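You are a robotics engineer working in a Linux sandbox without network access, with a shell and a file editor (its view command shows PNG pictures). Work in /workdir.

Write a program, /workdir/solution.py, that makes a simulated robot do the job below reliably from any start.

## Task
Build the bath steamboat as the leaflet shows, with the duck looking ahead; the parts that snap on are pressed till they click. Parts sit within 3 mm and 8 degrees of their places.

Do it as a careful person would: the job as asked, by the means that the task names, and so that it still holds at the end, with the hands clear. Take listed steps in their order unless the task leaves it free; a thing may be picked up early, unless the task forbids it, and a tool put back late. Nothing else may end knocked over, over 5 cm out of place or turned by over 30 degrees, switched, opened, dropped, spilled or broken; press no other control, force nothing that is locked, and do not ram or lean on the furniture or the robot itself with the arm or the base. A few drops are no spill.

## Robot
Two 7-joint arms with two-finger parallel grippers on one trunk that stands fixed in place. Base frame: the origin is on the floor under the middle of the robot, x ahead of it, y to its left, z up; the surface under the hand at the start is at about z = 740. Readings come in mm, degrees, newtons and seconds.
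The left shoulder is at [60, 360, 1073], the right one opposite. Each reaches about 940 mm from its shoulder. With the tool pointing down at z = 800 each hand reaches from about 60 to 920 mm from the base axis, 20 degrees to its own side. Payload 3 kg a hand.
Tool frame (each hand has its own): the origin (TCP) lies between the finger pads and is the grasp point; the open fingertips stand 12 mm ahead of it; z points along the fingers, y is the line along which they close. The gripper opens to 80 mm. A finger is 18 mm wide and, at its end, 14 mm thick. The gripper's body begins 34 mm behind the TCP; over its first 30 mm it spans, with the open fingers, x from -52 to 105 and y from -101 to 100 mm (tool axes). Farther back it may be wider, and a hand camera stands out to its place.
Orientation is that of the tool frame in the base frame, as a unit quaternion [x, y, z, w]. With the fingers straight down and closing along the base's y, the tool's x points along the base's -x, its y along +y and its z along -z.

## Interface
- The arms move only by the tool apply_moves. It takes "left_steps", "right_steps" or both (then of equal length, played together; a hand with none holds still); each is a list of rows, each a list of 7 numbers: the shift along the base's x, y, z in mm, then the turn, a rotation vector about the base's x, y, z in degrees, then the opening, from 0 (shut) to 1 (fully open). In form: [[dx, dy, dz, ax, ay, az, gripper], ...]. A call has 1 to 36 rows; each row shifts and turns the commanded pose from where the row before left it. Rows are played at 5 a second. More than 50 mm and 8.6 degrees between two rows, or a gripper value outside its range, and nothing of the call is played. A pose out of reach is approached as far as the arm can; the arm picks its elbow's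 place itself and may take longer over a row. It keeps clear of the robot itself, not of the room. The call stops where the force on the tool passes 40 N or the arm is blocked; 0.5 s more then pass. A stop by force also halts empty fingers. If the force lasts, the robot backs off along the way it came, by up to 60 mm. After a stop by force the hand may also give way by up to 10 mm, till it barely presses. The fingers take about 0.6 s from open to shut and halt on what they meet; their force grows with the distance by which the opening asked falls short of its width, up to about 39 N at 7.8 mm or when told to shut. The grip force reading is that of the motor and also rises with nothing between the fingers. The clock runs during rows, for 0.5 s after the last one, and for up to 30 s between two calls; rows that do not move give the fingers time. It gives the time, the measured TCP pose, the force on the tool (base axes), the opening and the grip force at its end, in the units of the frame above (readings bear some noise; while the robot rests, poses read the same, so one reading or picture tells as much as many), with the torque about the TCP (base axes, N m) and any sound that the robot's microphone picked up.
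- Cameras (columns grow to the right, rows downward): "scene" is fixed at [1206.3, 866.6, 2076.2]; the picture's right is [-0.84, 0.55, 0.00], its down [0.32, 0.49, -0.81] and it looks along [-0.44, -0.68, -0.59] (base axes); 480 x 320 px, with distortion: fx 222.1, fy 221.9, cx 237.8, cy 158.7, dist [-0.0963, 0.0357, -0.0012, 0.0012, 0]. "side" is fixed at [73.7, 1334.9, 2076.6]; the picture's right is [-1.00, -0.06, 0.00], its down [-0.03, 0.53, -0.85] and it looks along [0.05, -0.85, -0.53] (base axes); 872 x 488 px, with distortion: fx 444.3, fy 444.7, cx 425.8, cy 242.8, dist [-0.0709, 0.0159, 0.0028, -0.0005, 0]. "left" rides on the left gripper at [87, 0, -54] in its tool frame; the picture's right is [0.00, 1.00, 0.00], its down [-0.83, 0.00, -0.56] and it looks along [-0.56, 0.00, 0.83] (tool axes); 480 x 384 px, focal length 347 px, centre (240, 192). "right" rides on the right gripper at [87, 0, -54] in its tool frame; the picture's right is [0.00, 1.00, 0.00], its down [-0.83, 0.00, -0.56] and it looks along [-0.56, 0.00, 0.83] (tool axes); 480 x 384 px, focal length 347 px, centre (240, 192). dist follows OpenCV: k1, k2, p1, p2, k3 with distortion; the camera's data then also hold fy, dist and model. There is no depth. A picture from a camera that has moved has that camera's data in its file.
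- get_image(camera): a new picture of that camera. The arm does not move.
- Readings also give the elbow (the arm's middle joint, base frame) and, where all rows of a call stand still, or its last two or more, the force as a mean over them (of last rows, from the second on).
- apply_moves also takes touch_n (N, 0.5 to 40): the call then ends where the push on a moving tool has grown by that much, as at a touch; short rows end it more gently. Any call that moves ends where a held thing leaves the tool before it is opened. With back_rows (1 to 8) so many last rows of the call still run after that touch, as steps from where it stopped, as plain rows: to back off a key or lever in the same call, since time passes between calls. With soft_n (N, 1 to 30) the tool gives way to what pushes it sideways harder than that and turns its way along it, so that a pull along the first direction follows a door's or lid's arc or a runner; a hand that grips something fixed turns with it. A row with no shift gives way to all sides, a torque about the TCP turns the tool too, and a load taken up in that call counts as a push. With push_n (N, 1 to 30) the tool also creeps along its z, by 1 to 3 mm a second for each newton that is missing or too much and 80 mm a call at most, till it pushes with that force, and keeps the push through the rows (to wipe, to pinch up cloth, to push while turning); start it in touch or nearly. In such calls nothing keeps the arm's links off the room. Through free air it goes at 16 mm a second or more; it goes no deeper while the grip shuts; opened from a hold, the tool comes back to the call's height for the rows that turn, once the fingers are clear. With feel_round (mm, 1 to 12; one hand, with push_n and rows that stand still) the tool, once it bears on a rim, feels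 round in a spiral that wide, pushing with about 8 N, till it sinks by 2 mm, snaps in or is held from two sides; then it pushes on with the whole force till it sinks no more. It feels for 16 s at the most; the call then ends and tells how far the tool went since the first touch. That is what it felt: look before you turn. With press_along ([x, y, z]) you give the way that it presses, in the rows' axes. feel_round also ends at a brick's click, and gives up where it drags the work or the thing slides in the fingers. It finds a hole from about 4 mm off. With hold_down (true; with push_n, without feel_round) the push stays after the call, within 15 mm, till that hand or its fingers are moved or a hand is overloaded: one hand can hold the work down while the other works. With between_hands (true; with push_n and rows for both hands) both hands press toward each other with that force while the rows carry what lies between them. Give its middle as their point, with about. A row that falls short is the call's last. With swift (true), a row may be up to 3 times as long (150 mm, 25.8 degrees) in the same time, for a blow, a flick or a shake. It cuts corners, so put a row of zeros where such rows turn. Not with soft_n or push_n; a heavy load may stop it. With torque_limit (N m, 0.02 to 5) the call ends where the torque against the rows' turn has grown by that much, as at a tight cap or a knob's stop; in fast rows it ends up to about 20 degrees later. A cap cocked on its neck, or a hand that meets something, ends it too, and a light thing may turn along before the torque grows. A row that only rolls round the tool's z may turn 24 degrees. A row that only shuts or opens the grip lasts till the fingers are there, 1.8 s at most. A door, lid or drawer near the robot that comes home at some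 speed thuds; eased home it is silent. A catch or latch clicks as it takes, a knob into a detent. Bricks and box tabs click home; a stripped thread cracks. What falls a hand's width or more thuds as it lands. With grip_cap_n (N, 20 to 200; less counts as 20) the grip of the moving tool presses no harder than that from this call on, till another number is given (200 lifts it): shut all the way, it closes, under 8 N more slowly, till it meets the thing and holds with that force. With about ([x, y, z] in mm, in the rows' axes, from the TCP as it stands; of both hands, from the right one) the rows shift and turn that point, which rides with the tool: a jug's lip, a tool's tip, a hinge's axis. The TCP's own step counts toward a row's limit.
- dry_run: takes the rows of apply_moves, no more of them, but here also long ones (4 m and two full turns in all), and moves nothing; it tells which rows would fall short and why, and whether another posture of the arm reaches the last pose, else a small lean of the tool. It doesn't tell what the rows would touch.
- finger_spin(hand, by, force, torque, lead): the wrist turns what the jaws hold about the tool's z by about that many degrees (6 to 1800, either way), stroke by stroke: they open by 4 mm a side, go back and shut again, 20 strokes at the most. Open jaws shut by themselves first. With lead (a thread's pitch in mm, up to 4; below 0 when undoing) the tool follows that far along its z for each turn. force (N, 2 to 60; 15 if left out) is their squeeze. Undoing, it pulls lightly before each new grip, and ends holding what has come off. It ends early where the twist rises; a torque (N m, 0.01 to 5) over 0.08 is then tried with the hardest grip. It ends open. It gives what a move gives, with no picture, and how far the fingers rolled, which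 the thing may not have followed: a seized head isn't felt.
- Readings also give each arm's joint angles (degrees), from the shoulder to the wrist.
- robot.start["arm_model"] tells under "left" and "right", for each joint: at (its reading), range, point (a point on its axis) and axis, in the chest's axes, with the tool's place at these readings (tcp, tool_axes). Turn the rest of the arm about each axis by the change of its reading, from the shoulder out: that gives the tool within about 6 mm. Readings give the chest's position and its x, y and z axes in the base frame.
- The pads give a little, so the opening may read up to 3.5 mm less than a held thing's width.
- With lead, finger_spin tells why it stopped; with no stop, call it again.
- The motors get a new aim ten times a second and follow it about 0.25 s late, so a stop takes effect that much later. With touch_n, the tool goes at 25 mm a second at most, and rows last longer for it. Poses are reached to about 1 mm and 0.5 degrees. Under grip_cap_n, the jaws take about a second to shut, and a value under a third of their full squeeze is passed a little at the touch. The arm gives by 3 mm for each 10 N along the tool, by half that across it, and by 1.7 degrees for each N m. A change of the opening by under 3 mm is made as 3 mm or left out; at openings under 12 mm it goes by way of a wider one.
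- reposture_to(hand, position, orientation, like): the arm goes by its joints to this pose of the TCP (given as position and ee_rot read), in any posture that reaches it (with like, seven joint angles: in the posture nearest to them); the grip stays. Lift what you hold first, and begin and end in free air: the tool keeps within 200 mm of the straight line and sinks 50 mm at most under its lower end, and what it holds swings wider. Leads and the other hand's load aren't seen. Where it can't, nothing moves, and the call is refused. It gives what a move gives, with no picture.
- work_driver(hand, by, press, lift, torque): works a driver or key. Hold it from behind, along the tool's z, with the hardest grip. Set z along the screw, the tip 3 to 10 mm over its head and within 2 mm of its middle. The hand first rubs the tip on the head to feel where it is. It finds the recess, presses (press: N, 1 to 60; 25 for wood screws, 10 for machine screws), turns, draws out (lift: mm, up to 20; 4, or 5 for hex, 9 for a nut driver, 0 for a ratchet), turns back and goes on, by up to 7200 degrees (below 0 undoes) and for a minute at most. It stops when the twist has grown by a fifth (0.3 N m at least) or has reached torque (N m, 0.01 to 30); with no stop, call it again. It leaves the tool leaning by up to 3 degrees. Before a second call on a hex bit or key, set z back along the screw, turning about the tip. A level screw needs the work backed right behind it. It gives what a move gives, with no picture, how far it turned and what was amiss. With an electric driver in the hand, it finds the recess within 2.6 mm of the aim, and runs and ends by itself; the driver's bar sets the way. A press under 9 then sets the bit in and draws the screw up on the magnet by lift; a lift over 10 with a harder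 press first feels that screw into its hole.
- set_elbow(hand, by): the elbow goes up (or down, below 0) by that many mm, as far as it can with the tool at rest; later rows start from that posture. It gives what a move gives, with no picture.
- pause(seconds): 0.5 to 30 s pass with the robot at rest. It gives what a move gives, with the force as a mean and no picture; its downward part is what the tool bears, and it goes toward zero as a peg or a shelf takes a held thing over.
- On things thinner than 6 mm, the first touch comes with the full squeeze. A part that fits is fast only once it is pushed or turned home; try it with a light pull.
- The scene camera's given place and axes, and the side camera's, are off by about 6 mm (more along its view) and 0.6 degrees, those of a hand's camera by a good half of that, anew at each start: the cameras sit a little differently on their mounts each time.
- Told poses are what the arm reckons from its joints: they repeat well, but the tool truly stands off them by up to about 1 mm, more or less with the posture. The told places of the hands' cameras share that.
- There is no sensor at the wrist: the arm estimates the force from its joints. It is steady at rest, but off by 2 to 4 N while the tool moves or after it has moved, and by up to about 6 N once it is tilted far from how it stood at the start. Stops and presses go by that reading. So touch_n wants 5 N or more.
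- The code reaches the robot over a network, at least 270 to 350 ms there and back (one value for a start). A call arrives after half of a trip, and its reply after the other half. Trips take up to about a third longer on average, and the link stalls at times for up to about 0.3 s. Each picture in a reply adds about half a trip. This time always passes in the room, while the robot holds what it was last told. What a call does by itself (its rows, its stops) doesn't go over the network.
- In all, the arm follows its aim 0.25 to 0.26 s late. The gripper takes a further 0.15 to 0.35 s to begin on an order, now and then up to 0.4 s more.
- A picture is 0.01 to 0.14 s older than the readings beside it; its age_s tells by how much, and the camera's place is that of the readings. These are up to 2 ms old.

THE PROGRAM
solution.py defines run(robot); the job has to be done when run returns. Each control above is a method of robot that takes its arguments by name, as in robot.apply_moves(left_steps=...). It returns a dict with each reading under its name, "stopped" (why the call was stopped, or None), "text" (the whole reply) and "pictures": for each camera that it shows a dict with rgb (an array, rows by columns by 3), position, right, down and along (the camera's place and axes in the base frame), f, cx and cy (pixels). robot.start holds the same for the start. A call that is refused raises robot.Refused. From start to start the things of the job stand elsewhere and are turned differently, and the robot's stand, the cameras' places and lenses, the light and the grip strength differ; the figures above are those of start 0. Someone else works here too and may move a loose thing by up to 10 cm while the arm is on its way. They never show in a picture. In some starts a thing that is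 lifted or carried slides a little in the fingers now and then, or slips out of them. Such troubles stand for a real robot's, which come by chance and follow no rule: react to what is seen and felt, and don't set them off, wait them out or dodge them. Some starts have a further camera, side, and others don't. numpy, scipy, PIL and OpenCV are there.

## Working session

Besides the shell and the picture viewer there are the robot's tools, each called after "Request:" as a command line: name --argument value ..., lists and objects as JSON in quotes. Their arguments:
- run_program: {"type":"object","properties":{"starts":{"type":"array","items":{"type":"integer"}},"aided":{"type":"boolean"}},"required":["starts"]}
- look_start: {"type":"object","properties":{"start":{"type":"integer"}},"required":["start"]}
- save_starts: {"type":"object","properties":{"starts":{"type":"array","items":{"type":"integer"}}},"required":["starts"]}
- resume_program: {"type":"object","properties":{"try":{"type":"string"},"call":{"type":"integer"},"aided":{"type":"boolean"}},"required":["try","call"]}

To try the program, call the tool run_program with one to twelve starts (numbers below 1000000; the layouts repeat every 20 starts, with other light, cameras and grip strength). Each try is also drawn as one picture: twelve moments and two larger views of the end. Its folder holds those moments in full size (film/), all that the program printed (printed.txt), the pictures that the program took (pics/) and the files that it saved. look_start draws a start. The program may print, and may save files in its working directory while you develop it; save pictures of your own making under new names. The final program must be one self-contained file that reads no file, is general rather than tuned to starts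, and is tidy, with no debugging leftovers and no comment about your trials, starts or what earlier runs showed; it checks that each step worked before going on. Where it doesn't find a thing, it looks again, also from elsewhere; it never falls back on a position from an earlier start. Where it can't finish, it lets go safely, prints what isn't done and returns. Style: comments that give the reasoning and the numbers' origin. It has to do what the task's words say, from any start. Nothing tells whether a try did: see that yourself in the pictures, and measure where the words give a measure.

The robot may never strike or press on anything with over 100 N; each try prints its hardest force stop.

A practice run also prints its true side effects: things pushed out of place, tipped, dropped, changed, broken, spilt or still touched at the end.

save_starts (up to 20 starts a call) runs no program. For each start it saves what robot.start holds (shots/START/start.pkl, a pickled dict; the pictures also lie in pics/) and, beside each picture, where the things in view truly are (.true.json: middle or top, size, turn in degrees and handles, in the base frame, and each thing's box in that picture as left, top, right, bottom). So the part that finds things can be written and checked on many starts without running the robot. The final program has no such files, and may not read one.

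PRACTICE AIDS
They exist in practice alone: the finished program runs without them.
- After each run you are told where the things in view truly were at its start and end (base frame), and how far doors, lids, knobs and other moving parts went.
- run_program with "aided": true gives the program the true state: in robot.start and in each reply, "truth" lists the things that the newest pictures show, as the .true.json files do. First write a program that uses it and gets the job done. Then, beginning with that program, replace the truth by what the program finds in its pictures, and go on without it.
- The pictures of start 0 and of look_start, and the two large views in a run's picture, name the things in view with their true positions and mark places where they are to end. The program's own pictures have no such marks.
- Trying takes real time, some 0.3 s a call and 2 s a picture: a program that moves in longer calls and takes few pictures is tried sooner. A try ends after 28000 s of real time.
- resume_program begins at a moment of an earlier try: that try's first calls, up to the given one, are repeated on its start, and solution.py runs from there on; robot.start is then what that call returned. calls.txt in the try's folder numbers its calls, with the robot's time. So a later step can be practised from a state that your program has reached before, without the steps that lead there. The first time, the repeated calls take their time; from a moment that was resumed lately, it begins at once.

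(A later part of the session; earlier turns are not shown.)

```bash
cd /workdir && cat src/a_geom.py src/b_parts.py
```

```text
import collections
import functools
import itertools

import cv2
import numpy as np
from scipy.spatial import ConvexHull
from scipy.spatial.transform import Rotation

# ======================================================================================
# Poses (4 x 4 matrices, mm and degrees) and shapes made of convex solids
# ======================================================================================

X, Y, Z = np.eye(3)


def unit(v):
    v = np.asarray(v, float)
    return v / np.maximum(np.linalg.norm(v, axis=-1, keepdims=True), 1e-12)


def pose(place=(0, 0, 0), axes=None):
    T = np.eye(4)
    T[:3, 3] = place
    if axes is not None:
        T[:3, :3] = axes
    return T


def shift(x=0.0, y=0.0, z=0.0):
    return pose((x, y, z))


def turn(axis, degrees):
    return pose(axes=Rotation.from_rotvec(unit(axis) * degrees, degrees=True).as_matrix())


def inv(T):
    return pose(-T[:3, :3].T @ T[:3, 3], T[:3, :3].T)


def apply(T, points):
    return np.asarray(points, float) @ T[:3, :3].T + T[:3, 3]


def rotvec(T):
    return Rotation.from_matrix(T[..., :3, :3]).as_rotvec(degrees=True)


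def nudge(T, step):
    """T, shifted by step[:3] and turned by the rotation vector step[3:] about its own origin."""
    return pose(T[:3, 3] + step[:3], Rotation.from_rotvec(step[3:], degrees=True).as_matrix() @ T[:3, :3])


def difference(A, B):
    """The step that nudges B onto A."""
    return np.r_[A[:3, 3] - B[:3, 3], rotvec(A @ inv(B))]


def gap(A, B):
    """How far two poses are apart: (mm, degrees)."""
    step = difference(A, B)
    return np.linalg.norm(step[:3]), np.linalg.norm(step[3:])


def angle_between(a, b):
    return np.degrees(np.arccos(np.clip((unit(a) * unit(b)).sum(-1), -1, 1)))


def heading(v):
    return np.degrees(np.arctan2(v[1], v[0]))


def box(xs, ys, zs):
    return np.array(list(itertools.product(xs, ys, zs)), float)


def prism(outline, zs):
    return np.array([(x, y, z) for z in zs for x, y in outline], float)


def block(half_x, half_y, height, chamfer):
    """A box that stands on the origin, with all its edges chamfered."""
    return np.vstack([box((-half_x + a, half_x - a), (-half_y + b, half_y - b), (c, height - c))
                      for a, b, c in chamfer * (1 - np.eye(3))])


def plate(outline, ys):
    """A prism along y; its outline is given as (x, z)."""
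    return prism(outline, ys)[:, [0, 2, 1]]


def oblong(x, half_x, half_y):
    return [(x - half_x, -half_y), (x + half_x, -half_y), (x + half_x, half_y), (x - half_x, half_y)]


def inset(outline, by):
    """A convex, counter-clockwise outline with each of its sides moved inward."""
    along = unit(np.roll(outline, -1, 0) - np.array(outline))
    inward = along[:, ::-1] * [-1, 1]
    before = np.roll(inward, 1, 0)
    return outline + by * (inward + before) / (1 + (inward * before).sum(1))[:, None]


def walls(colour, outline, thick, zs):
    inner = inset(outline, thick)
    return [(colour, prism([outline[k - 1], outline[k], inner[k], inner[k - 1]], zs)) for k in range(len(outline))]


def lathe(*profile, at=(0, 0), sides=20):
    """A solid of revolution about z through the (radius, z) points of its profile."""
    a = np.arange(sides) * 2 * np.pi / sides
    grow = 1 + (np.pi / sides) ** 2 / 3          # the polygon gets the circle's mean width
    return np.vstack([np.c_[at[0] + r * grow * np.cos(a), at[1] + r * grow * np.sin(a), np.full(sides, z)]
                      for r, z in profile])


def rod(radius, z0, z1, **options):
    return lathe((radius, z0), (radius, z1), **options)


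def egg(centre, radii, bands=10):
    up = (np.arange(bands) + 0.5) * np.pi / bands
    ball = lathe(*zip(np.sin(up), np.cos(up)), sides=2 * bands)
    return ball * (1 + (np.pi / 2 / bands) ** 2 / 3) * radii + centre


class Shape:
    """A rigid thing: convex solids, each given as (colour, corner points).

    The solids numbered in `vague` only stand in for finer detail, so their edges are not used."""
    samples = 500                # about so many points of its edges are looked at in a picture

    def __init__(self, solids, spacing=1.5, vague=()):
        self.colours = [colour for colour, _ in solids]
        self.solids = [np.asarray(points, float) for _, points in solids]
        self.corners = np.vstack(self.solids)
        self.centres = np.array([points.mean(0) for points in self.solids])
        self.splits = np.cumsum([len(points) for points in self.solids])[:-1]
        planes, edges, first = [], [], 0
        for k, points in enumerate(self.solids):
            hull = ConvexHull(points)
            _, some, face_of = np.unique(np.round(hull.equations, 4) + 0.0, axis=0,
                                         return_index=True, return_inverse=True)
            base = sum(map(len, planes))
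            planes.append(hull.equations[some])
            for i, neighbours in enumerate(hull.neighbors):
                for corner, j in enumerate(neighbours):
                    if i < j and face_of[i] != face_of[j] and k not in vague:
                        ends = first + np.delete(hull.simplices[i], corner)
                        edges.append((*ends, base + face_of[i], base + face_of[j], k))
            first += len(points)
        self.plane_start = np.cumsum([0] + [len(p) for p in planes])[:-1]
        self.planes = np.vstack(planes)
        self.middle = (self.corners.min(0) + self.corners.max(0)) / 2
        self.radius = np.linalg.norm(self.corners - self.middle, axis=1).max()
        self._sample_edges(np.array(edges), spacing)

    def _sample_edges(self, edges, spacing):
        a, b = self.corners[edges[:, 0]], self.corners[edges[:, 1]]
        length = np.linalg.norm(b - a, axis=1)
        count = np.maximum(1, np.round(length / spacing)).astype(int)
        which = np.repeat(np.arange(len(edges)), count)
        part = np.concatenate([(np.arange(n) + 0.5) / n for n in count])
        points = a[which] + (b - a)[which] * part[:, None]
        n1, n2 = self.planes[edges[which, 2], :3], self.planes[edges[which, 3], :3]
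        solid = edges[which, 4]
        # Where two solids of one colour meet flush, or one is buried in another, no edge shows.
        same = np.equal.outer(self.colours, self.colours)[solid] & (solid[:, None] != np.arange(len(self.solids)))
        sharp = (n1 * n2).sum(1) < 0.8
        def within(offset): return ((self.depths(points + 0.2 * offset) < 0) & same).any(1)
        flush = sharp & (within(n1 - n2) | within(n2 - n1)) & ~within(n1 + n2)
        keep = ~flush & (self.depths(points).min(1) > -0.25)
        self.edge = dict(point=points, along=unit(b - a)[which], n1=n1, n2=n2, sharp=sharp,
                         length=(length / count)[which])
        self.edge = {key: value[keep] for key, value in self.edge.items()}

    @functools.lru_cache(None)
    def skin(self, spacing):
        """Points all over the surface, about `spacing` apart; corners come first and so are kept."""
        points = [self.corners]
        for solid in self.solids:
            for triangle in solid[ConvexHull(solid).simplices]:
                steps = int(2 * np.ptp(triangle, axis=0).max() / spacing) + 1
                i, j = np.tril_indices(steps + 1)
                points.append(np.c_[j, i - j, steps - i] @ triangle / steps)
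        points = np.vstack(points)
        points = points[np.unique(np.round(points / spacing), axis=0, return_index=True)[1]]
        return points[self.depths(points).min(1) > -0.5]

    def depths(self, points):
        """For each point and solid: about how far the point is outside (below 0: inside)."""
        return np.maximum.reduceat(points @ self.planes[:, :3].T + self.planes[:, 3], self.plane_start, axis=1)

    def hides(self, eye, points, shrink=0.12):
        """Which points have one of the solids between them and the eye (all in the shape's frame)."""
        hidden = np.zeros(len(points), bool)
        rays = points - eye
        t = np.clip(rays @ (self.middle - eye) / (rays * rays).sum(1), 0, 1)
        near = np.linalg.norm(eye + t[:, None] * rays - self.middle, axis=1) < self.radius
        if near.any():
            start = (self.planes[:, :3] @ eye + self.planes[:, 3] + shrink).astype('f')
            rate = (rays[near] @ self.planes[:, :3].T).astype('f')
            rate[rate == 0] = 1e-9
            t = -start / rate
            enter = np.maximum.reduceat(np.where(rate < 0, t, 0), self.plane_start, axis=1)
            leave = np.minimum.reduceat(np.where(rate > 0, t, 1), self.plane_start, axis=1)
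            hidden[near] = (np.maximum(enter, 0) < np.minimum(leave, 1)).any(1)
        return hidden
# ======================================================================================
# The kit. All sizes were measured on the parts. Each part has x toward the bow, z up as
# it sits on the boat, and its origin in the middle of its underside (the wheel: of its axle).
# ======================================================================================

TABLE = 740.0                 # the table top's height, as the task gives it
TRAY_FLOOR = 4.0              # above the table
BOTH = (1, -1)


def dot(radius, T):
    """A hole or a window: a dark spot on a face."""
    return 'black', apply(T, rod(radius, -0.3, 0.05, sides=16))


def bow(stern, shoulder):
    """The outline that hull and deck share."""
    half = [(stern, -40), (shoulder, -40), (shoulder + 39.8, -26)]
    return half + [(shoulder + 64.6, 0)] + [(x, -y) for x, y in half[::-1]]


def hull_solids():
    outline = bow(-76, 54.4)
    solids = [('red', np.vstack([prism(inset(outline, 4), [0]), prism(outline, [6])])),
              *walls('red', outline, 3.1, (6, 34)),
              ('red', box((-14.9, -11.8), (-37, 37), (6, 34))),           # bulkhead
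              ('red', prism(oblong(-44, 22.7, 19.6), (6, 12.8))),         # the motor's pocket
              ('red', prism(oblong(29, 28, 13), (6, 10.2)))]              # the ballast's pocket
    for side in BOTH:
        fork = (30 * side, 37 * side)
        solids += [('red', plate([(-119, 18), (-76, 14), (-76, 27), (-119, 27)], fork)),
                   ('red', plate([(-119, 27), (-109.6, 27), (-109.6, 35), (-113, 40), (-119, 40)], fork)),
                   ('red', plate([(-76, 27), (-102.4, 27), (-102.4, 35), (-99, 40), (-91.5, 40), (-76, 34)], fork)),
                   ('white', box((-71.2, 52.5), (39.7 * side, 40.3 * side), (21.3, 27.7)))]
    return solids


def deck_solids():
    outline = bow(-67, 2.3)
    return [('brown', prism(outline, (5.9, 10))), ('brown', prism(inset(outline, 3.3), (0, 5.9))),
            ('brown', prism(oblong(-28, 31.5, 19.6), (10, 20.9))),
            ('brown', rod(6.9, 10, 20, at=(35, 0))), ('brown', lathe((4, 20), (4, 30), (3, 31), at=(35, 0)))]


def cabin_solids():
    solids = [*walls('white', oblong(0, 35, 23), 3, (0, 26.8)), ('blue', prism(oblong(0, 35, 23), (26.8, 30))),
              ('blue', prism(oblong(18, 10.6, 13.6), (30, 37)))]
    for side in BOTH:
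        solids += [('blue', lathe((4.9, 30), (4.9, 40), (3.9, 41), at=(-21, 12 * side)))]
        solids += [dot(4.8, shift(x, 23 * side, 15) @ turn(X, -90 * side)) for x in (-20, 0, 20)]
    return solids


def motor_solids():
    return [('green', block(19, 16, 24, 0.7)), ('steel', rod(5.8, 24, 36)),
            ('steel', lathe((2.9, 36), (2.9, 45), (2, 46)))]


def wheel_solids():
    solids = [('steel', rod(3, -41, 41, sides=12)), ('orange', rod(23, -20, 20))]       # axle, paddles
    for side in BOTH:
        solids += [('orange', rod(26, 20 * side, 23 * side, sides=32)),
                   ('orange', lathe((7, 23 * side), (7, 26.5 * side), (5, 29 * side)))]
    return solids


def ring_solids():
    around = np.arange(12) * np.pi / 6
    section = np.c_[13.1 + 5.4 * np.cos(around), np.zeros(12), 5 + 5.15 * np.sin(around)]
    return [('white' if k // 2 % 2 else 'orange', np.vstack([apply(turn(Z, 22.5 * j), section) for j in (k, k + 1)]))
            for k in range(16)]


def duck_solids():
    return [('yellow', rod(12, 0, 12)), ('yellow', egg((-1, 0, 15.4), (18, 13.6, 10.1), 8)),
            ('yellow', egg((7, 0, 29.8), 9.4, 7)), ('blue', rod(6.8, 36.2, 40.6, at=(6.2, 0), sides=14)),
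            ('orange', egg((18, 0, 27.8), (5.7, 5.5, 2.1), 5)), dot(4.3, turn(X, 180))]


def winder_solids():
    wing = np.array([(0, 10.9), (7, 11.5), (16.3, 15.8), (17.1, 22.8), (14.7, 26.5), (11, 26.7), (0, 22.7)])
    return [('yellow', rod(6.9, 0, 10.9)), *[('yellow', plate(wing * [side, 1], (-2.5, 2.5))) for side in BOTH],
            dot(3.2, turn(X, 180))]


def house_solids():
    solids = [('black', prism(oblong(0, 10.5, 13.5), (10, 17.7))),         # the shade inside
              *walls('yellow', oblong(0, 14, 17), 3, (0, 27.7))]
    for side in BOTH:
        solids += [('black', box((-8.8, 8.8), (16.7 * side, 17.2 * side), (13.6, 23.4))),
                   ('black', box((13.7 * side, 14.2 * side), (-12, 12), (13.6, 23.4)))]
    return solids


def roof_solids():
    return [('red', prism(oblong(0, 16.9, 20.9), (6.2, 10))), ('red', prism(oblong(0, 10.6, 13.6), (0, 6.2))),
            ('red', rod(7.9, 10, 23.7)), dot(3.3, shift(z=23.7))]


def stack_solids():
    return [('red', rod(8.6, 0, 34)), ('black', rod(9, 34, 43.8)), dot(5.3, turn(X, 180))]


def mast_solids():
    return [('white', rod(3, 0, 16, sides=14)), ('white', rod(6.4, 16, 29.3)), ('white', rod(3, 29.3, 69.5, sides=14)),
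            ('green', plate([(-2, 49.5), (-2, 68), (-26, 59.2)], (-1, 1)))]


def rim_solids(colour):
    outline = [(x * 134.7 - x * 9 * (1 - np.cos(a)), y * 129.7 - y * 9 * (1 - np.sin(a)))
               for x, y in ((1, 1), (-1, 1), (-1, -1), (1, -1)) for a in np.radians([0, 45, 90])[::x * y]]
    return walls(colour, outline, 2.6, (3, 11.6))


def ballast_solids():
    return [('steel', block(25, 10, 16, 1))]


class Part(Shape):
    """A part of the kit.

    seat: its place in the hull's frame. twins: the turns that leave it as it was. rests: the ways it
    can lie, first the `usual` ones and then those in which a fall may leave it."""

    def __init__(self, name, solids, seat, folds=1, flips=False, usual=(np.eye(4),), tumbles=True, vague=()):
        super().__init__(solids, vague=vague)
        self.name, self.seat, self.round, self.usual = name, seat, folds > 4, len(usual)
        about_middle = [shift(*self.middle * Z) @ turn(X, a) @ shift(*-self.middle * Z) for a in (0, 180)[:1 + flips]]
        self.twins = [turn(Z, 360 * k / folds) @ flip for flip in about_middle for k in range(folds)]
        self.rests = list(usual)
        for rest in [np.eye(4), turn(Y, 90), turn(Y, -90), turn(X, 90), turn(X, -90), turn(X, 180)] * tumbles:
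            if all((rest @ twin)[2, :3] @ other[2, :3] < 0.8 for twin in self.twins for other in self.rests):
                self.rests.append(rest)

    def twin_near(self, T, other):
        """Of the poses that look like T, the one that is turned most like the other."""
        return max((T @ twin for twin in self.twins), key=lambda A: (A[:3, :3] * other[:3, :3]).sum())


ROUND = 24                    # a round part is tried every 15 degrees

HULL = Part('hull', hull_solids(), np.eye(4), tumbles=False)
MOTOR = Part('motor', motor_solids(), shift(-44, 0, 6), folds=2)
BALLAST = Part('ballast', ballast_solids(), shift(29, 0, 6), folds=2, flips=True)
WHEEL = Part('wheel', wheel_solids(), shift(-106, 0, 30) @ turn(X, 90), folds=ROUND, flips=True,
             usual=[turn(X, 90)], tumbles=False, vague=[1])
DECK = Part('deck', deck_solids(), shift(52, 0, 29))
RING = Part('ring', ring_solids(), shift(87, 0, 39), folds=4, tumbles=False)
DUCK = Part('duck', duck_solids(), shift(87, 0, 50), usual=[np.eye(4), turn(X, 100), turn(X, -100)])
WINDER = Part('winder', winder_solids(), shift(-44, 0, 42), folds=2, usual=[np.eye(4), turn(X, 104)])
CABIN = Part('cabin', cabin_solids(), shift(24, 0, 39))
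STACKS = [Part('stack', stack_solids(), shift(3, 12 * side, 69), folds=ROUND, usual=[np.eye(4), turn(X, 90)])
          for side in BOTH]
HOUSE = Part('wheelhouse', house_solids(), shift(42, 0, 69), folds=2, vague=[0])
ROOF = Part('roof', roof_solids(), shift(42, 0, 91), folds=2)
MAST = Part('mast', mast_solids(), shift(42, 0, 102), usual=[np.eye(4), turn(X, 95), turn(X, -95)])


@functools.lru_cache(2)
class Boat(Part):
    """The hull with these parts on it, to be looked for and fitted as one."""
    samples = 1200

    def __init__(self, *parts):
        self.parts = HULL, *parts
        Part.__init__(self, 'boat', [(colour, apply(part.seat, solid)) for part in self.parts
                                     for colour, solid in zip(part.colours, part.solids)], np.eye(4), tumbles=False)

    def _sample_edges(self, *_):
        def seated(part, key):
            values = part.edge[key]
            return values if values.ndim == 1 else values @ part.seat[:3, :3].T + part.seat[:3, 3] * (key == 'point')
        self.edge = {key: np.concatenate([seated(part, key) for part in self.parts]) for key in HULL.edge}


# The trays' rims, each with the peg or socket that it has for a part to stand on.
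TRAYS = dict(grey=Shape([*rim_solids('grey'), ('grey', rod(3, 4, 14, at=(-5, -85)))], spacing=4),
             blue=Shape([*rim_solids('blue'), ('blue', rod(7.5, 4, 18.5, at=(85, -85)))], spacing=4))

# The leaflet's steps. Each part goes onto a host, which it overlaps by `depth` mm once it is home.
Step = collections.namedtuple('Step', 'host depth snaps')
STEPS = {MOTOR: Step(HULL, 7, False), BALLAST: Step(HULL, 4.5, False), WHEEL: Step(HULL, 13, False),
         DECK: Step(HULL, 5.5, True), RING: Step(DECK, 21, False), DUCK: Step(DECK, 10, True),
         WINDER: Step(MOTOR, 10, True), CABIN: Step(DECK, 11, True), **dict.fromkeys(STACKS, Step(CABIN, 11, True)),
         HOUSE: Step(CABIN, 7, True), ROOF: Step(HOUSE, 6, True), MAST: Step(ROOF, 13, False)}

# Where the pads can take each part: a point between them, the line they close along (None: any line across z),
# the width there, a cost for second choices, how far the point is moved toward the hand, and by how many
# degrees the closing fingers can be trusted to turn the part.
Hold = collections.namedtuple('Hold', 'point across width cost lead twist', defaults=(0, 0, 40))
HOLDS = {HULL: [Hold((-13.4, 0, 28), X, 3.1)],
         MOTOR: [Hold((0, 0, 20), Y, 32), Hold((0, 0, 20), X, 38, 0.5)],
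         BALLAST: [Hold((0, 0, 8), Y, 20, lead=4), Hold((0, 0, 8), X, 50, 1, lead=4), Hold((0, 0, 8), Z, 16, 2, lead=4)],
         WHEEL: [Hold((0, 0, 0), Z, 46, lead=21)],
         DECK: [Hold((-12, 0, 18), Y, 39.2)],
         RING: [Hold((0, 0, 5), None, 36.6)],
         DUCK: [Hold((-1, 0, 15.4), Y, 27.2), Hold((-1, 0, 15.4), X, 36, 0.5), Hold((5, 0, 20.3), Z, 40.6, 1.5)],
         WINDER: [Hold((0, 0, 20), Y, 5), Hold((0, 0, 20), X, 34.2, 1), Hold((0, 0, 4), None, 13.8, 0.5)],
         CABIN: [Hold((0, 0, 25), Y, 46), Hold((0, 0, 25), X, 70, 2)],
         **dict.fromkeys(STACKS, [Hold((0, 0, 10), None, 17.2, 0.2), Hold((0, 0, 33), None, 17.6),
                                  Hold((0, 0, 21.9), Z, 43.8, 1, lead=5)]),
         HOUSE: [Hold((0, 0, 24), Y, 34), Hold((0, 0, 24), X, 28)],
         ROOF: [Hold((0, 0, 8), X, 33.8), Hold((0, 0, 8), Y, 41.8), Hold((0, 0, 19), None, 15.8, 0.5)],
         MAST: [Hold((0, 0, 21), None, 12.8), Hold((0, 0, 44), Y, 6), Hold((0, 0, 39), None, 6, 1),
                Hold((0, 0, 5), None, 6, 1), Hold((0, 0, 34.8), Z, 69.5, 2, lead=-1, twist=6)]}


# The gripper in the tool frame, as its cameras show it and within the bounds that the task gives.
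def finger_solids(opening, fuller=0.0):
    def section(half_x, inner, outer, z, side):
        return box((-half_x - fuller, half_x + fuller), side * (opening / 2 + np.array([inner - fuller, outer + fuller])), [z])
    return [('black', np.vstack([section(*a, side), section(*b, side)])) for side in BOTH for a, b in (
        [(8.8, 0, 14.5, 12 + fuller), (8.8, 0, 15, -6)], [(9, 6, 15, -6), (10.5, 16, 26, -24)],
        [(11, 10, 26, -24), (11, 10, 26, -36)])]


PALM = Shape([('white', box((-20, 20), (-101, 101), (-34, -135))), ('black', box((-52, -20), (-18, 18), (-46, -81))),
              ('black', plate([(74, -62), (90, -51), (107, -69), (90, -85), (74, -80)], (-15, 15))),      # camera
              ('black', plate([(20, -95), (78, -66), (84, -80), (20, -112)], (-7, 7))),                   # its stalk
              ('white', rod(46, -105, -220, sides=16))], spacing=50)
```

```bash
cd /workdir && cat src/c_see.py src/c_seek.py
```

```text
# ======================================================================================
# Pictures, and fitting shapes to their edges
# ======================================================================================

# The hand camera's nominal pose in the tool frame (columns: right, down, along).
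CAMERA = pose((86.7, 0, -53.9), Rotation.from_matrix([[0, -0.827, -0.562], [1, 0, 0], [0, -0.562, 0.827]]).as_matrix())


# What each colour may look like once the picture is balanced on the table's wood:
# the ranges of hue (degrees), saturation, brightness (the wood's is 1) and lead over the grey around.
WOOD = np.array([1.19, 1.0, 0.73])
ANY = (-999, 999)
COLOURS = dict(red=((-18, 12), (0.25, 2), (0.1, 9)), orange=((9, 35), (0.5, 2), (0.1, 9)),
               brown=((14, 28), (0.33, 2), (0.1, 9)), yellow=((34, 68), (0.5, 2), (0.1, 9)),
               green=((85, 175), (0.18, 2), (0.1, 9)), blue=((195, 240), (0.3, 2), (0.1, 9)),
               white=(ANY, (-1, 0.19), (0.55, 9), (1.2, 999)), steel=(ANY, (-1, 0.19), (0.45, 9), (1.2, 999)),
               grey=(ANY, (-1, 0.24), (0.1, 9)), black=(ANY, ANY, (-1, 0.42)),
               wood=((24, 66), (0.23, 0.58), (0.5, 9)))
PALETTE = list(COLOURS)


def wood_colour(views):
    """The mean colour of the table top in these pictures, leaving out what is too bright to tell."""
    rgb = np.vstack([view.rgb[::4, ::4] for view in views])
    hue, saturation, value = cv2.split(cv2.cvtColor(rgb.astype('f'), cv2.COLOR_RGB2HSV))
    return np.median(rgb[(abs(hue - 42) < 18) & (abs(saturation - 0.33) < 0.22) & (abs(value - 180) < 70)], axis=0)


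class View:
    """One picture with the place of its camera."""

    def __init__(self, picture, arm, opening):
        self.rgb, self.arm = picture['rgb'], arm
        axes = np.array([picture['right'], picture['down'], picture['along']]).T
        self.told = pose(picture['position'], Rotation.from_matrix(axes).as_matrix())
        self.opening = round(float(opening))
        self.f, self.centre = picture['f'], np.array([picture['cx'], picture['cy']]) - 0.5
        self.size = np.array(self.rgb.shape[1::-1])
        # Colour counts for more than brightness, since shadows change the brightness alone.
        rgb = np.sqrt(self.rgb.astype('f') / 255 + 0.02)
        grey = rgb.mean(2, keepdims=True)
        self.tones = cv2.GaussianBlur(grey + 2.0 * (rgb - grey), (0, 0), 0.6)

    @property
    def camera(self):
        return self.arm.level @ self.told @ self.arm.mount

    @property
    def tool(self):
        return self.arm.level @ self.told @ inv(CAMERA)

    @property
    def screens(self):
        """What is always in the way of this view."""
        return [(fingers(self.opening), self.tool)]

    @property
    @functools.lru_cache(8)
    def match(self):
        """For each colour: how well each pixel matches it, from 0 to 1."""
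        rgb = (self.rgb * WOOD / WOOD[0] / self.arm.wood).astype('f')
        # In sunlight red and then green run into their ceiling; they are made up as if for wood.
        clipped = (self.rgb > 248) & (self.rgb[..., 2:] < 245)
        for k in (1, 0):
            rgb[..., k] = np.maximum(rgb[..., k], clipped[..., k] * rgb[..., k + 1] * WOOD[k] / WOOD[k + 1])
        hue, saturation, value = cv2.split(cv2.cvtColor(cv2.GaussianBlur(rgb, (0, 0), 0.6), cv2.COLOR_RGB2HSV))
        # Steel and white differ from the grey tray by being brighter than the grey around them.
        window = (int(70 * self.scale(self.on_level(self.centre, TABLE)[0])) | 1,) * 2
        grey = np.float32(saturation < 0.22)
        lead = value * (cv2.blur(grey, window) + 0.3) / (cv2.blur(value * grey, window) + 0.12)
        channels = (hue + 60) % 360 - 60 - 6 * clipped[..., 0], saturation + 0.07 * clipped[..., 1], value, lead
        return {name: np.prod([np.clip(np.minimum(x - low, high - x) / blur + 0.5, 0, 1, dtype='f')
                               for x, (low, high), blur in zip(channels, ranges, (4, 0.1, 0.3, 0.2))], axis=0)
                for name, ranges in COLOURS.items()}

    def scale(self, point):
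        """Pixels for each mm at this point."""
        return self.f / max(apply(inv(self.camera), point)[2], 1.0)

    def paint(self, things, size=None, origin=0, zoom=1.0):
        """Draws things (shape, pose), far solids first; a pixel gets 1 + its colour's number.

        This is done three times as fine, since a polygon's border pixels are all filled."""
        canvas = np.zeros(3 * np.array(size or self.rgb.shape[:2]), np.uint8)
        for shape, T in things:
            local = apply(inv(self.camera) @ T, shape.corners)
            pixels = (local[:, :2] / np.maximum(local[:, 2:], 5.0) * self.f + self.centre - origin) * zoom
            outlines = np.split(np.int32(16 * (3 * pixels + 1)), shape.splits)
            for k in np.argsort(-np.linalg.norm(apply(T, shape.centres) - self.camera[:3, 3], axis=1)):
                cv2.fillConvexPoly(canvas, cv2.convexHull(outlines[k]), 1 + PALETTE.index(shape.colours[k]), shift=4)
        return canvas[1::3, 1::3]

    def project(self, points):
        local = apply(inv(self.camera), points)
        return local[..., :2] / np.maximum(local[..., 2:], 1e-3) * self.f + self.centre

    def shows(self, pixels, border=3):
        return ((pixels > border) & (pixels < self.size - 1 - border)).all(-1)

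    def on_level(self, pixels, z):
        """Where the rays through these pixels meet the height z."""
        rays = np.c_[(np.reshape(pixels, (-1, 2)) - self.centre) / self.f, np.ones(np.size(pixels) // 2)]
        rays = rays @ self.camera[:3, :3].T
        return self.camera[:3, 3] + rays * ((z - self.camera[2, 3]) / np.minimum(rays[:, 2], -1e-3))[:, None]


def sample(image, pixels):
    flat = pixels.reshape(len(pixels), -1, 2).astype('f')
    values = cv2.remap(image, flat, None, cv2.INTER_LINEAR, borderMode=cv2.BORDER_REPLICATE)
    return values.reshape(pixels.shape[:-1] + image.shape[2:])


class Edges:
    """The edges that a shape shows in a view, and the steps of colour found across them."""

    def __init__(self, view, shape, T, reach, screens=()):
        edge, eye = shape.edge, apply(inv(T), view.camera[:3, 3])
        to_eye = unit(eye - edge['point'])
        front1, front2 = (edge['n1'] * to_eye).sum(1), (edge['n2'] * to_eye).sum(1)
        outline = (front1 > 0) != (front2 > 0)
        crease = edge['sharp'] & (np.minimum(front1, front2) > 0.15)
        index = np.flatnonzero((outline | crease) & view.shows(view.project(apply(T, edge['point']))))
        stride = max(1, len(index) // shape.samples)
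        index = index[::stride]
        index = index[~shape.hides(eye, edge['point'][index])]
        for other, place in screens:
            to_other = inv(place) @ T
            index = index[~other.hides(apply(to_other, eye), apply(to_other, edge['point'][index]))]
        self.view, self.index, self.local, self.outline = view, index, edge['point'][index], outline[index]
        self.pixel = view.project(apply(T, self.local))
        along = view.project(apply(T, self.local + 0.1 * edge['along'][index])) - self.pixel
        self.length = np.linalg.norm(along, axis=1) * 10 * edge['length'][index] * stride       # px of edge
        along = unit(along)
        outward = view.project(apply(T, self.local + 0.1 * (edge['n1'] + edge['n2'])[index])) - self.pixel
        self.normal = along[:, ::-1] * [1, -1]
        self.normal *= np.where((self.normal * outward).sum(1) < 0, -1, 1)[:, None]
        self.offset, self.strength = np.zeros((2, len(index), 1))
        if len(index):
            self._find_steps(along, int(np.ceil(reach)))

    def _find_steps(self, along, reach):
        """Keeps the three strongest steps on each normal, to a fraction of a pixel."""
        across = np.arange(-reach - 2, reach + 3)
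        grid = (self.pixel[:, None, None] + across[:, None, None] * self.normal[:, None, None]
                + np.array([-1.5, 0, 1.5])[:, None] * along[:, None, None])
        profile = sample(self.view.tones, grid).mean(2)
        slope = np.linalg.norm(profile[:, 2:] - profile[:, :-2], axis=2)
        before, here, after = slope[:, :-2], slope[:, 1:-1], slope[:, 2:]
        peak = np.where((here >= before) & (here > after), here, 0)
        fine = across[2:-2] + 0.5 * (before - after) / np.minimum(before - 2 * here + after, -1e-6)
        best = np.argsort(-peak, axis=1)[:, :3]
        peak = np.take_along_axis(peak, best, 1)
        self.offset = np.where(peak > 0, np.take_along_axis(fine, best, 1), 0)
        # Grain makes steps of about 0.02, a real edge 0.1 and more.
        self.strength = peak ** 2 / (peak ** 2 + 0.07 ** 2) * np.sqrt(peak / (peak[:, :1] + 1e-6))

    def misses(self, T, spread):
        """For the pose T: how far each edge is from the step it likely belongs to (px), and how surely."""
        moved = ((self.view.project(apply(T, self.local)) - self.pixel) * self.normal).sum(1)
        miss = self.offset - moved[:, None]
        odds = self.strength * np.exp(-0.5 * (miss / spread) ** 2)
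        total = odds.sum(1) + 1e-9
        return (odds * miss).sum(1) / total, total / (total + 0.3)

    def slopes(self, T):
        """Pixels along the normals for each mm that the points move, and the points themselves."""
        world = apply(T, self.local)
        local = apply(inv(self.view.camera), world)
        depth = local[:, 2:]
        rate = np.c_[self.normal, -(self.normal * local[:, :2]).sum(1) / depth[:, 0]] * self.view.f / depth
        return rate @ self.view.camera[:3, :3].T, world


def step_slopes(rate, points, origin):
    """Pixels for each of the six parts of a step about origin (see nudge)."""
    return np.c_[rate, np.radians(np.cross(points - origin, rate))]


@functools.lru_cache(None)
def fingers(opening):
    return Shape(finger_solids(opening, fuller=1), spacing=100)


def fit(shape, T, views, prior, reaches, others=(), arm=None):
    """Moves the shape till its edges lie on those in the pictures.

    prior(T) gives what is known besides, as (slopes, misses) in units of its own doubt. `reaches` are the
    distances (mm) that are searched, one after the other; `others` are things (shape, pose) that may hide it.
    The arm's reckoning is off by up to 1 mm with its posture, so each view but the first may be shifted a bit.
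    With an arm, the place of that arm's camera on its mount is fitted as well.
    Gives the pose and, for each view, the share of the edges that were found in it."""
    slips = np.zeros((len(views), 3))
    doubt = np.r_[3, 3, 6, 0.4, 0.4, 0.4, [0.01] * 3, [0.3 if arm else 0.6] * (slips.size - 3)]     # mount, views
    for reach in reaches:
        edges = []
        for view, slip in zip(views, slips):
            pixels = np.clip(reach * view.scale(apply(T, shape.middle)), 2.0, 70.0)
            edges.append((Edges(view, shape, shift(*slip) @ T, pixels, [*view.screens, *others]), 0.4 * pixels))
        for _ in range(4):
            slopes, misses = prior(T)
            off = np.r_[difference(arm.mount, np.eye(4)) if arm else np.zeros(6), slips.ravel()]
            rows = [np.c_[slopes, np.zeros((len(misses), len(doubt))), misses],
                    np.c_[np.zeros((len(doubt), 6)), np.diag(1 / doubt), -off / doubt]]
            for k, (edge, spread) in enumerate(edges):
                miss, sure = edge.misses(shift(*slips[k]) @ T, spread)
                rate, points = edge.slopes(T)
                camera = edge.view.camera
                mount = -step_slopes(rate, points, camera[:3, 3]) @ np.kron(np.eye(2), camera[:3, :3]) * bool(arm)
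                # Neighbours err alike: 12 px of edge count as one measurement.
                weight = np.sqrt(sure * edge.length / 12) / (0.2 + 0.5 * spread)
                rows.append(np.c_[step_slopes(rate, points, T[:3, 3]), mount, np.kron(np.eye(len(views))[k], rate), miss]
                            * weight[:, None])
            rows = np.vstack(rows)
            step = np.linalg.solve(rows[:, :-1].T @ rows[:, :-1], rows[:, :-1].T @ rows[:, -1])
            T, slips = nudge(T, step[:6]), slips + step[12:].reshape(-1, 3)
            if arm:
                arm.mount = arm.mount @ nudge(np.eye(4), step[6:12])
    return T, np.array([edge.length @ edge.misses(shift(*slip) @ T, 1.0)[1] / max(edge.length.sum(), 10)
                        for (edge, _), slip in zip(edges, slips)])


def near(T0, doubt, frame=None):
    """A prior for fit(): the pose is T0, give or take `doubt` (mm and degrees, along the frame's axes)."""
    slopes = np.kron(np.eye(2), (T0 if frame is None else frame)[:3, :3].T) / np.array(doubt, float)[:, None]
    return lambda T: (slopes, slopes @ difference(T0, T))


# ======================================================================================
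# Finding parts
# ======================================================================================

def resting(T0, shape, floor):
    """A prior for fit(): the shape is about at T0, lies on the floor, and is level if it stands or can roll.

    Both give way if the pictures disagree, as for a part that leans on a rim."""
    loose = near(T0, [20, 20, 10, 15, 15, 20])

    def prior(T):
        corners = apply(T, shape.corners)
        above = corners[:, 2] - floor(corners)
        lowest = above.argmin()
        axis = T[:3, 2]
        stands = abs(axis[2]) > 0.9
        askew = np.degrees(np.cross(axis, unit(axis * (Z if stands else X + Y))))
        weights = 1 / np.hypot([0.7, 0.6, 0.6], [0.2 * above[lowest], *[0.3 * np.linalg.norm(askew)] * 2])
        weights[1:] *= stands or shape.round
        slopes = np.vstack([step_slopes(Z[None], corners[[lowest]], T[:3, 3]), np.eye(6)[3:5]])
        return (np.vstack([loose(T)[0], slopes * weights[:, None]]),
                np.r_[loose(T)[1], np.r_[-above[lowest], askew[:2]] * weights])
    return prior


class Evidence:
    """How much each pixel of a view speaks for each colour of a part: the log of how much likelier
    it is as that colour than as a sample of its surroundings. What other things cover counts a bit against.

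    A fallen part may lie on top of other things, so these then cover only where their own colours show."""

    def __init__(self, view, part, others, fallen=True):
        self.view, self.part = view, part
        self.scale = view.scale(view.on_level(view.centre, TABLE)[0])
        painted = view.paint(others)
        if fallen:
            painted = sum(cv2.dilate(np.uint8(painted == 1 + k), np.ones((5, 5))) * (view.match[colour] > 0.4)
                          for k, colour in enumerate(PALETTE))
        self.open = cv2.dilate(painted + view.paint(view.screens), np.ones((3, 3))) == 0
        window = (int(4 * part.radius * self.scale) | 1,) * 2
        self.maps = {}
        for colour in set(part.colours):
            match = view.match[colour]
            stray = 0.25 if colour == 'steel' else 0.1           # steel may mirror anything
            odds = ((1 - stray) * match + stray) / (0.7 * cv2.blur(match * self.open, window) + 0.3)
            self.maps[1 + PALETTE.index(colour)] = np.where(self.open, np.log(odds), -0.1).astype('f')

    def weigh(self, T):
        """For the part at T: the evidence (in mm² of sure pixels), the share of pixels that match, and the share seen."""
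        view, part = self.view, self.part
        painted = view.paint([(part, T)])
        scale = view.scale(apply(T, part.middle))
        total = sum(values[painted == label].sum() for label, values in self.maps.items())
        matched = sum(view.match[PALETTE[label - 1]][(painted == label) & self.open].sum() for label in self.maps)
        seen = np.count_nonzero(painted[self.open])
        inside = view.shows(view.project(apply(T, part.corners)), 0).mean()
        return total / scale ** 2, matched / max(seen, 1), inside * seen / max(np.count_nonzero(painted), 1)

    def seeds(self):
        """The pixels around which the part's colours gather, as (strength, pixel). All of them beat one alone."""
        spread = min(0.45 * self.part.radius, 25) * self.scale
        density = sum(np.sqrt(cv2.GaussianBlur(np.maximum(values, 0), (0, 0), spread, borderType=cv2.BORDER_CONSTANT))
                      for label, values in self.maps.items() if PALETTE[label - 1] != 'black')
        peaks = (density == cv2.dilate(density, np.ones((int(3 * spread) | 1,) * 2))) & (density > 0.3)
        return [(density[v, u], np.array([u, v], float)) for v, u in zip(*np.nonzero(peaks))]

    def guesses(self, pixel, floor, fallen):
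        """Tries the part at every rest and heading around the pixel. Gives the best few as (odds, pose)."""
        view, part = self.view, self.part
        spot = landing(view, pixel, floor)
        half, slack = 26, 14                             # px of a drawing, in which the part's radius is 22
        zoom = 22 / (part.radius * view.scale(spot))
        warp = np.c_[np.eye(2) * zoom, half + slack - pixel * zoom]
        around = {label: cv2.warpAffine(cv2.GaussianBlur(values, (0, 0), 0.4 / zoom), warp,
                                        (2 * (half + slack) + 1,) * 2, borderValue=-0.1)
                  for label, values in self.maps.items()}
        found = []
        for number, rest in enumerate(part.rests if fallen else part.rests[:part.usual]):
            height = -apply(rest, part.corners - part.middle)[:, 2].min()
            middle = view.on_level(pixel, floor(spot[None])[0] + height)[0]
            folds = sum(np.allclose((rest @ twin)[2, :3], rest[2, :3]) for twin in part.twins)
            tries = []
            for yaw in np.arange(0, 360 / folds, 10):
                T = shift(*middle) @ turn(Z, yaw) @ rest @ shift(*-part.middle)
                drawn = view.paint([(part, T)], (2 * half + 1,) * 2, pixel - half / zoom, zoom)
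                sums = sum(cv2.matchTemplate(values, (drawn == label).astype('f'), cv2.TM_CCORR)
                           for label, values in around.items())
                _, best, _, at = cv2.minMaxLoc(sums)
                moved = view.on_level(pixel + (np.array(at) - slack) / zoom, middle[2])[0] - middle
                tries.append((best, 1.0 if number < part.usual else 0.35, shift(*moved) @ T))
            sums = np.array([best for best, _, _ in tries])
            found += [tries[k] for k in np.flatnonzero((sums >= np.roll(sums, 1)) & (sums >= np.roll(sums, -1)))]
        found.sort(key=lambda guess: -guess[0] * guess[1])
        return [(odds, T) for best, odds, T in found[:6] if best > max(0.6 * found[0][0], 20)]


def off_centre(view, point):
    """How far out in the picture a point is: 0 in the middle, 1 at the border or behind a finger."""
    to_tool = inv(view.tool)
    behind = view.screens[0][0].hides(apply(to_tool, view.camera[:3, 3]), apply(to_tool, [point]), shrink=-3)[0]
    return max(abs(view.project(point) / view.size * 2 - 1).max(), behind)


def landing(view, pixel, floor):
    """Where a part would be that shows at this pixel: about 15 mm above the first floor that its ray meets."""
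    heights = TABLE + np.arange(135, 14, -4)
    points = view.on_level(np.tile(pixel, (len(heights), 1)), heights)
    return points[np.argmax(heights <= floor(points) + 15)]


def search(part, views, others, floor, allowed, fallen=True):
    """Looks for a part in these views, wherever allowed(point). Gives its likeliest pose, or None.

    Every view that shows a place well has its say, since glare may rob the part of its colour in one."""
    seeds, evidence = [], {view: Evidence(view, part, others, fallen) for view in views}
    for view in views:
        for density, pixel in evidence[view].seeds():
            spot = landing(view, pixel, floor)
            if allowed(spot) and off_centre(view, spot) < max(0.92, min(off_centre(v, spot) for v in views) + 0.1):
                seeds.append((density * (2 - off_centre(view, spot)), pixel, view))
    best, found = 0, None
    for _, pixel, view in sorted(seeds, key=lambda seed: -seed[0])[:16]:
        for odds, T in evidence[view].guesses(pixel, floor, fallen):
            showing = [view] + [v for v in views if v is not view and off_centre(v, apply(T, part.middle)) < 0.85]
            T, edges = fit(part, T, showing, resting(T, part, floor), (3 + part.radius / 12, 4, 2.5, 1.5), others)
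            amount, matched, seen = evidence[view].weigh(T)
            quality = odds * amount * edges.mean() ** 2
            if quality > best and edges[0] > 0.48 and matched > 0.5 and seen > 0.4 and allowed(apply(T, part.middle)):
                best, found = quality, T
    return found
```

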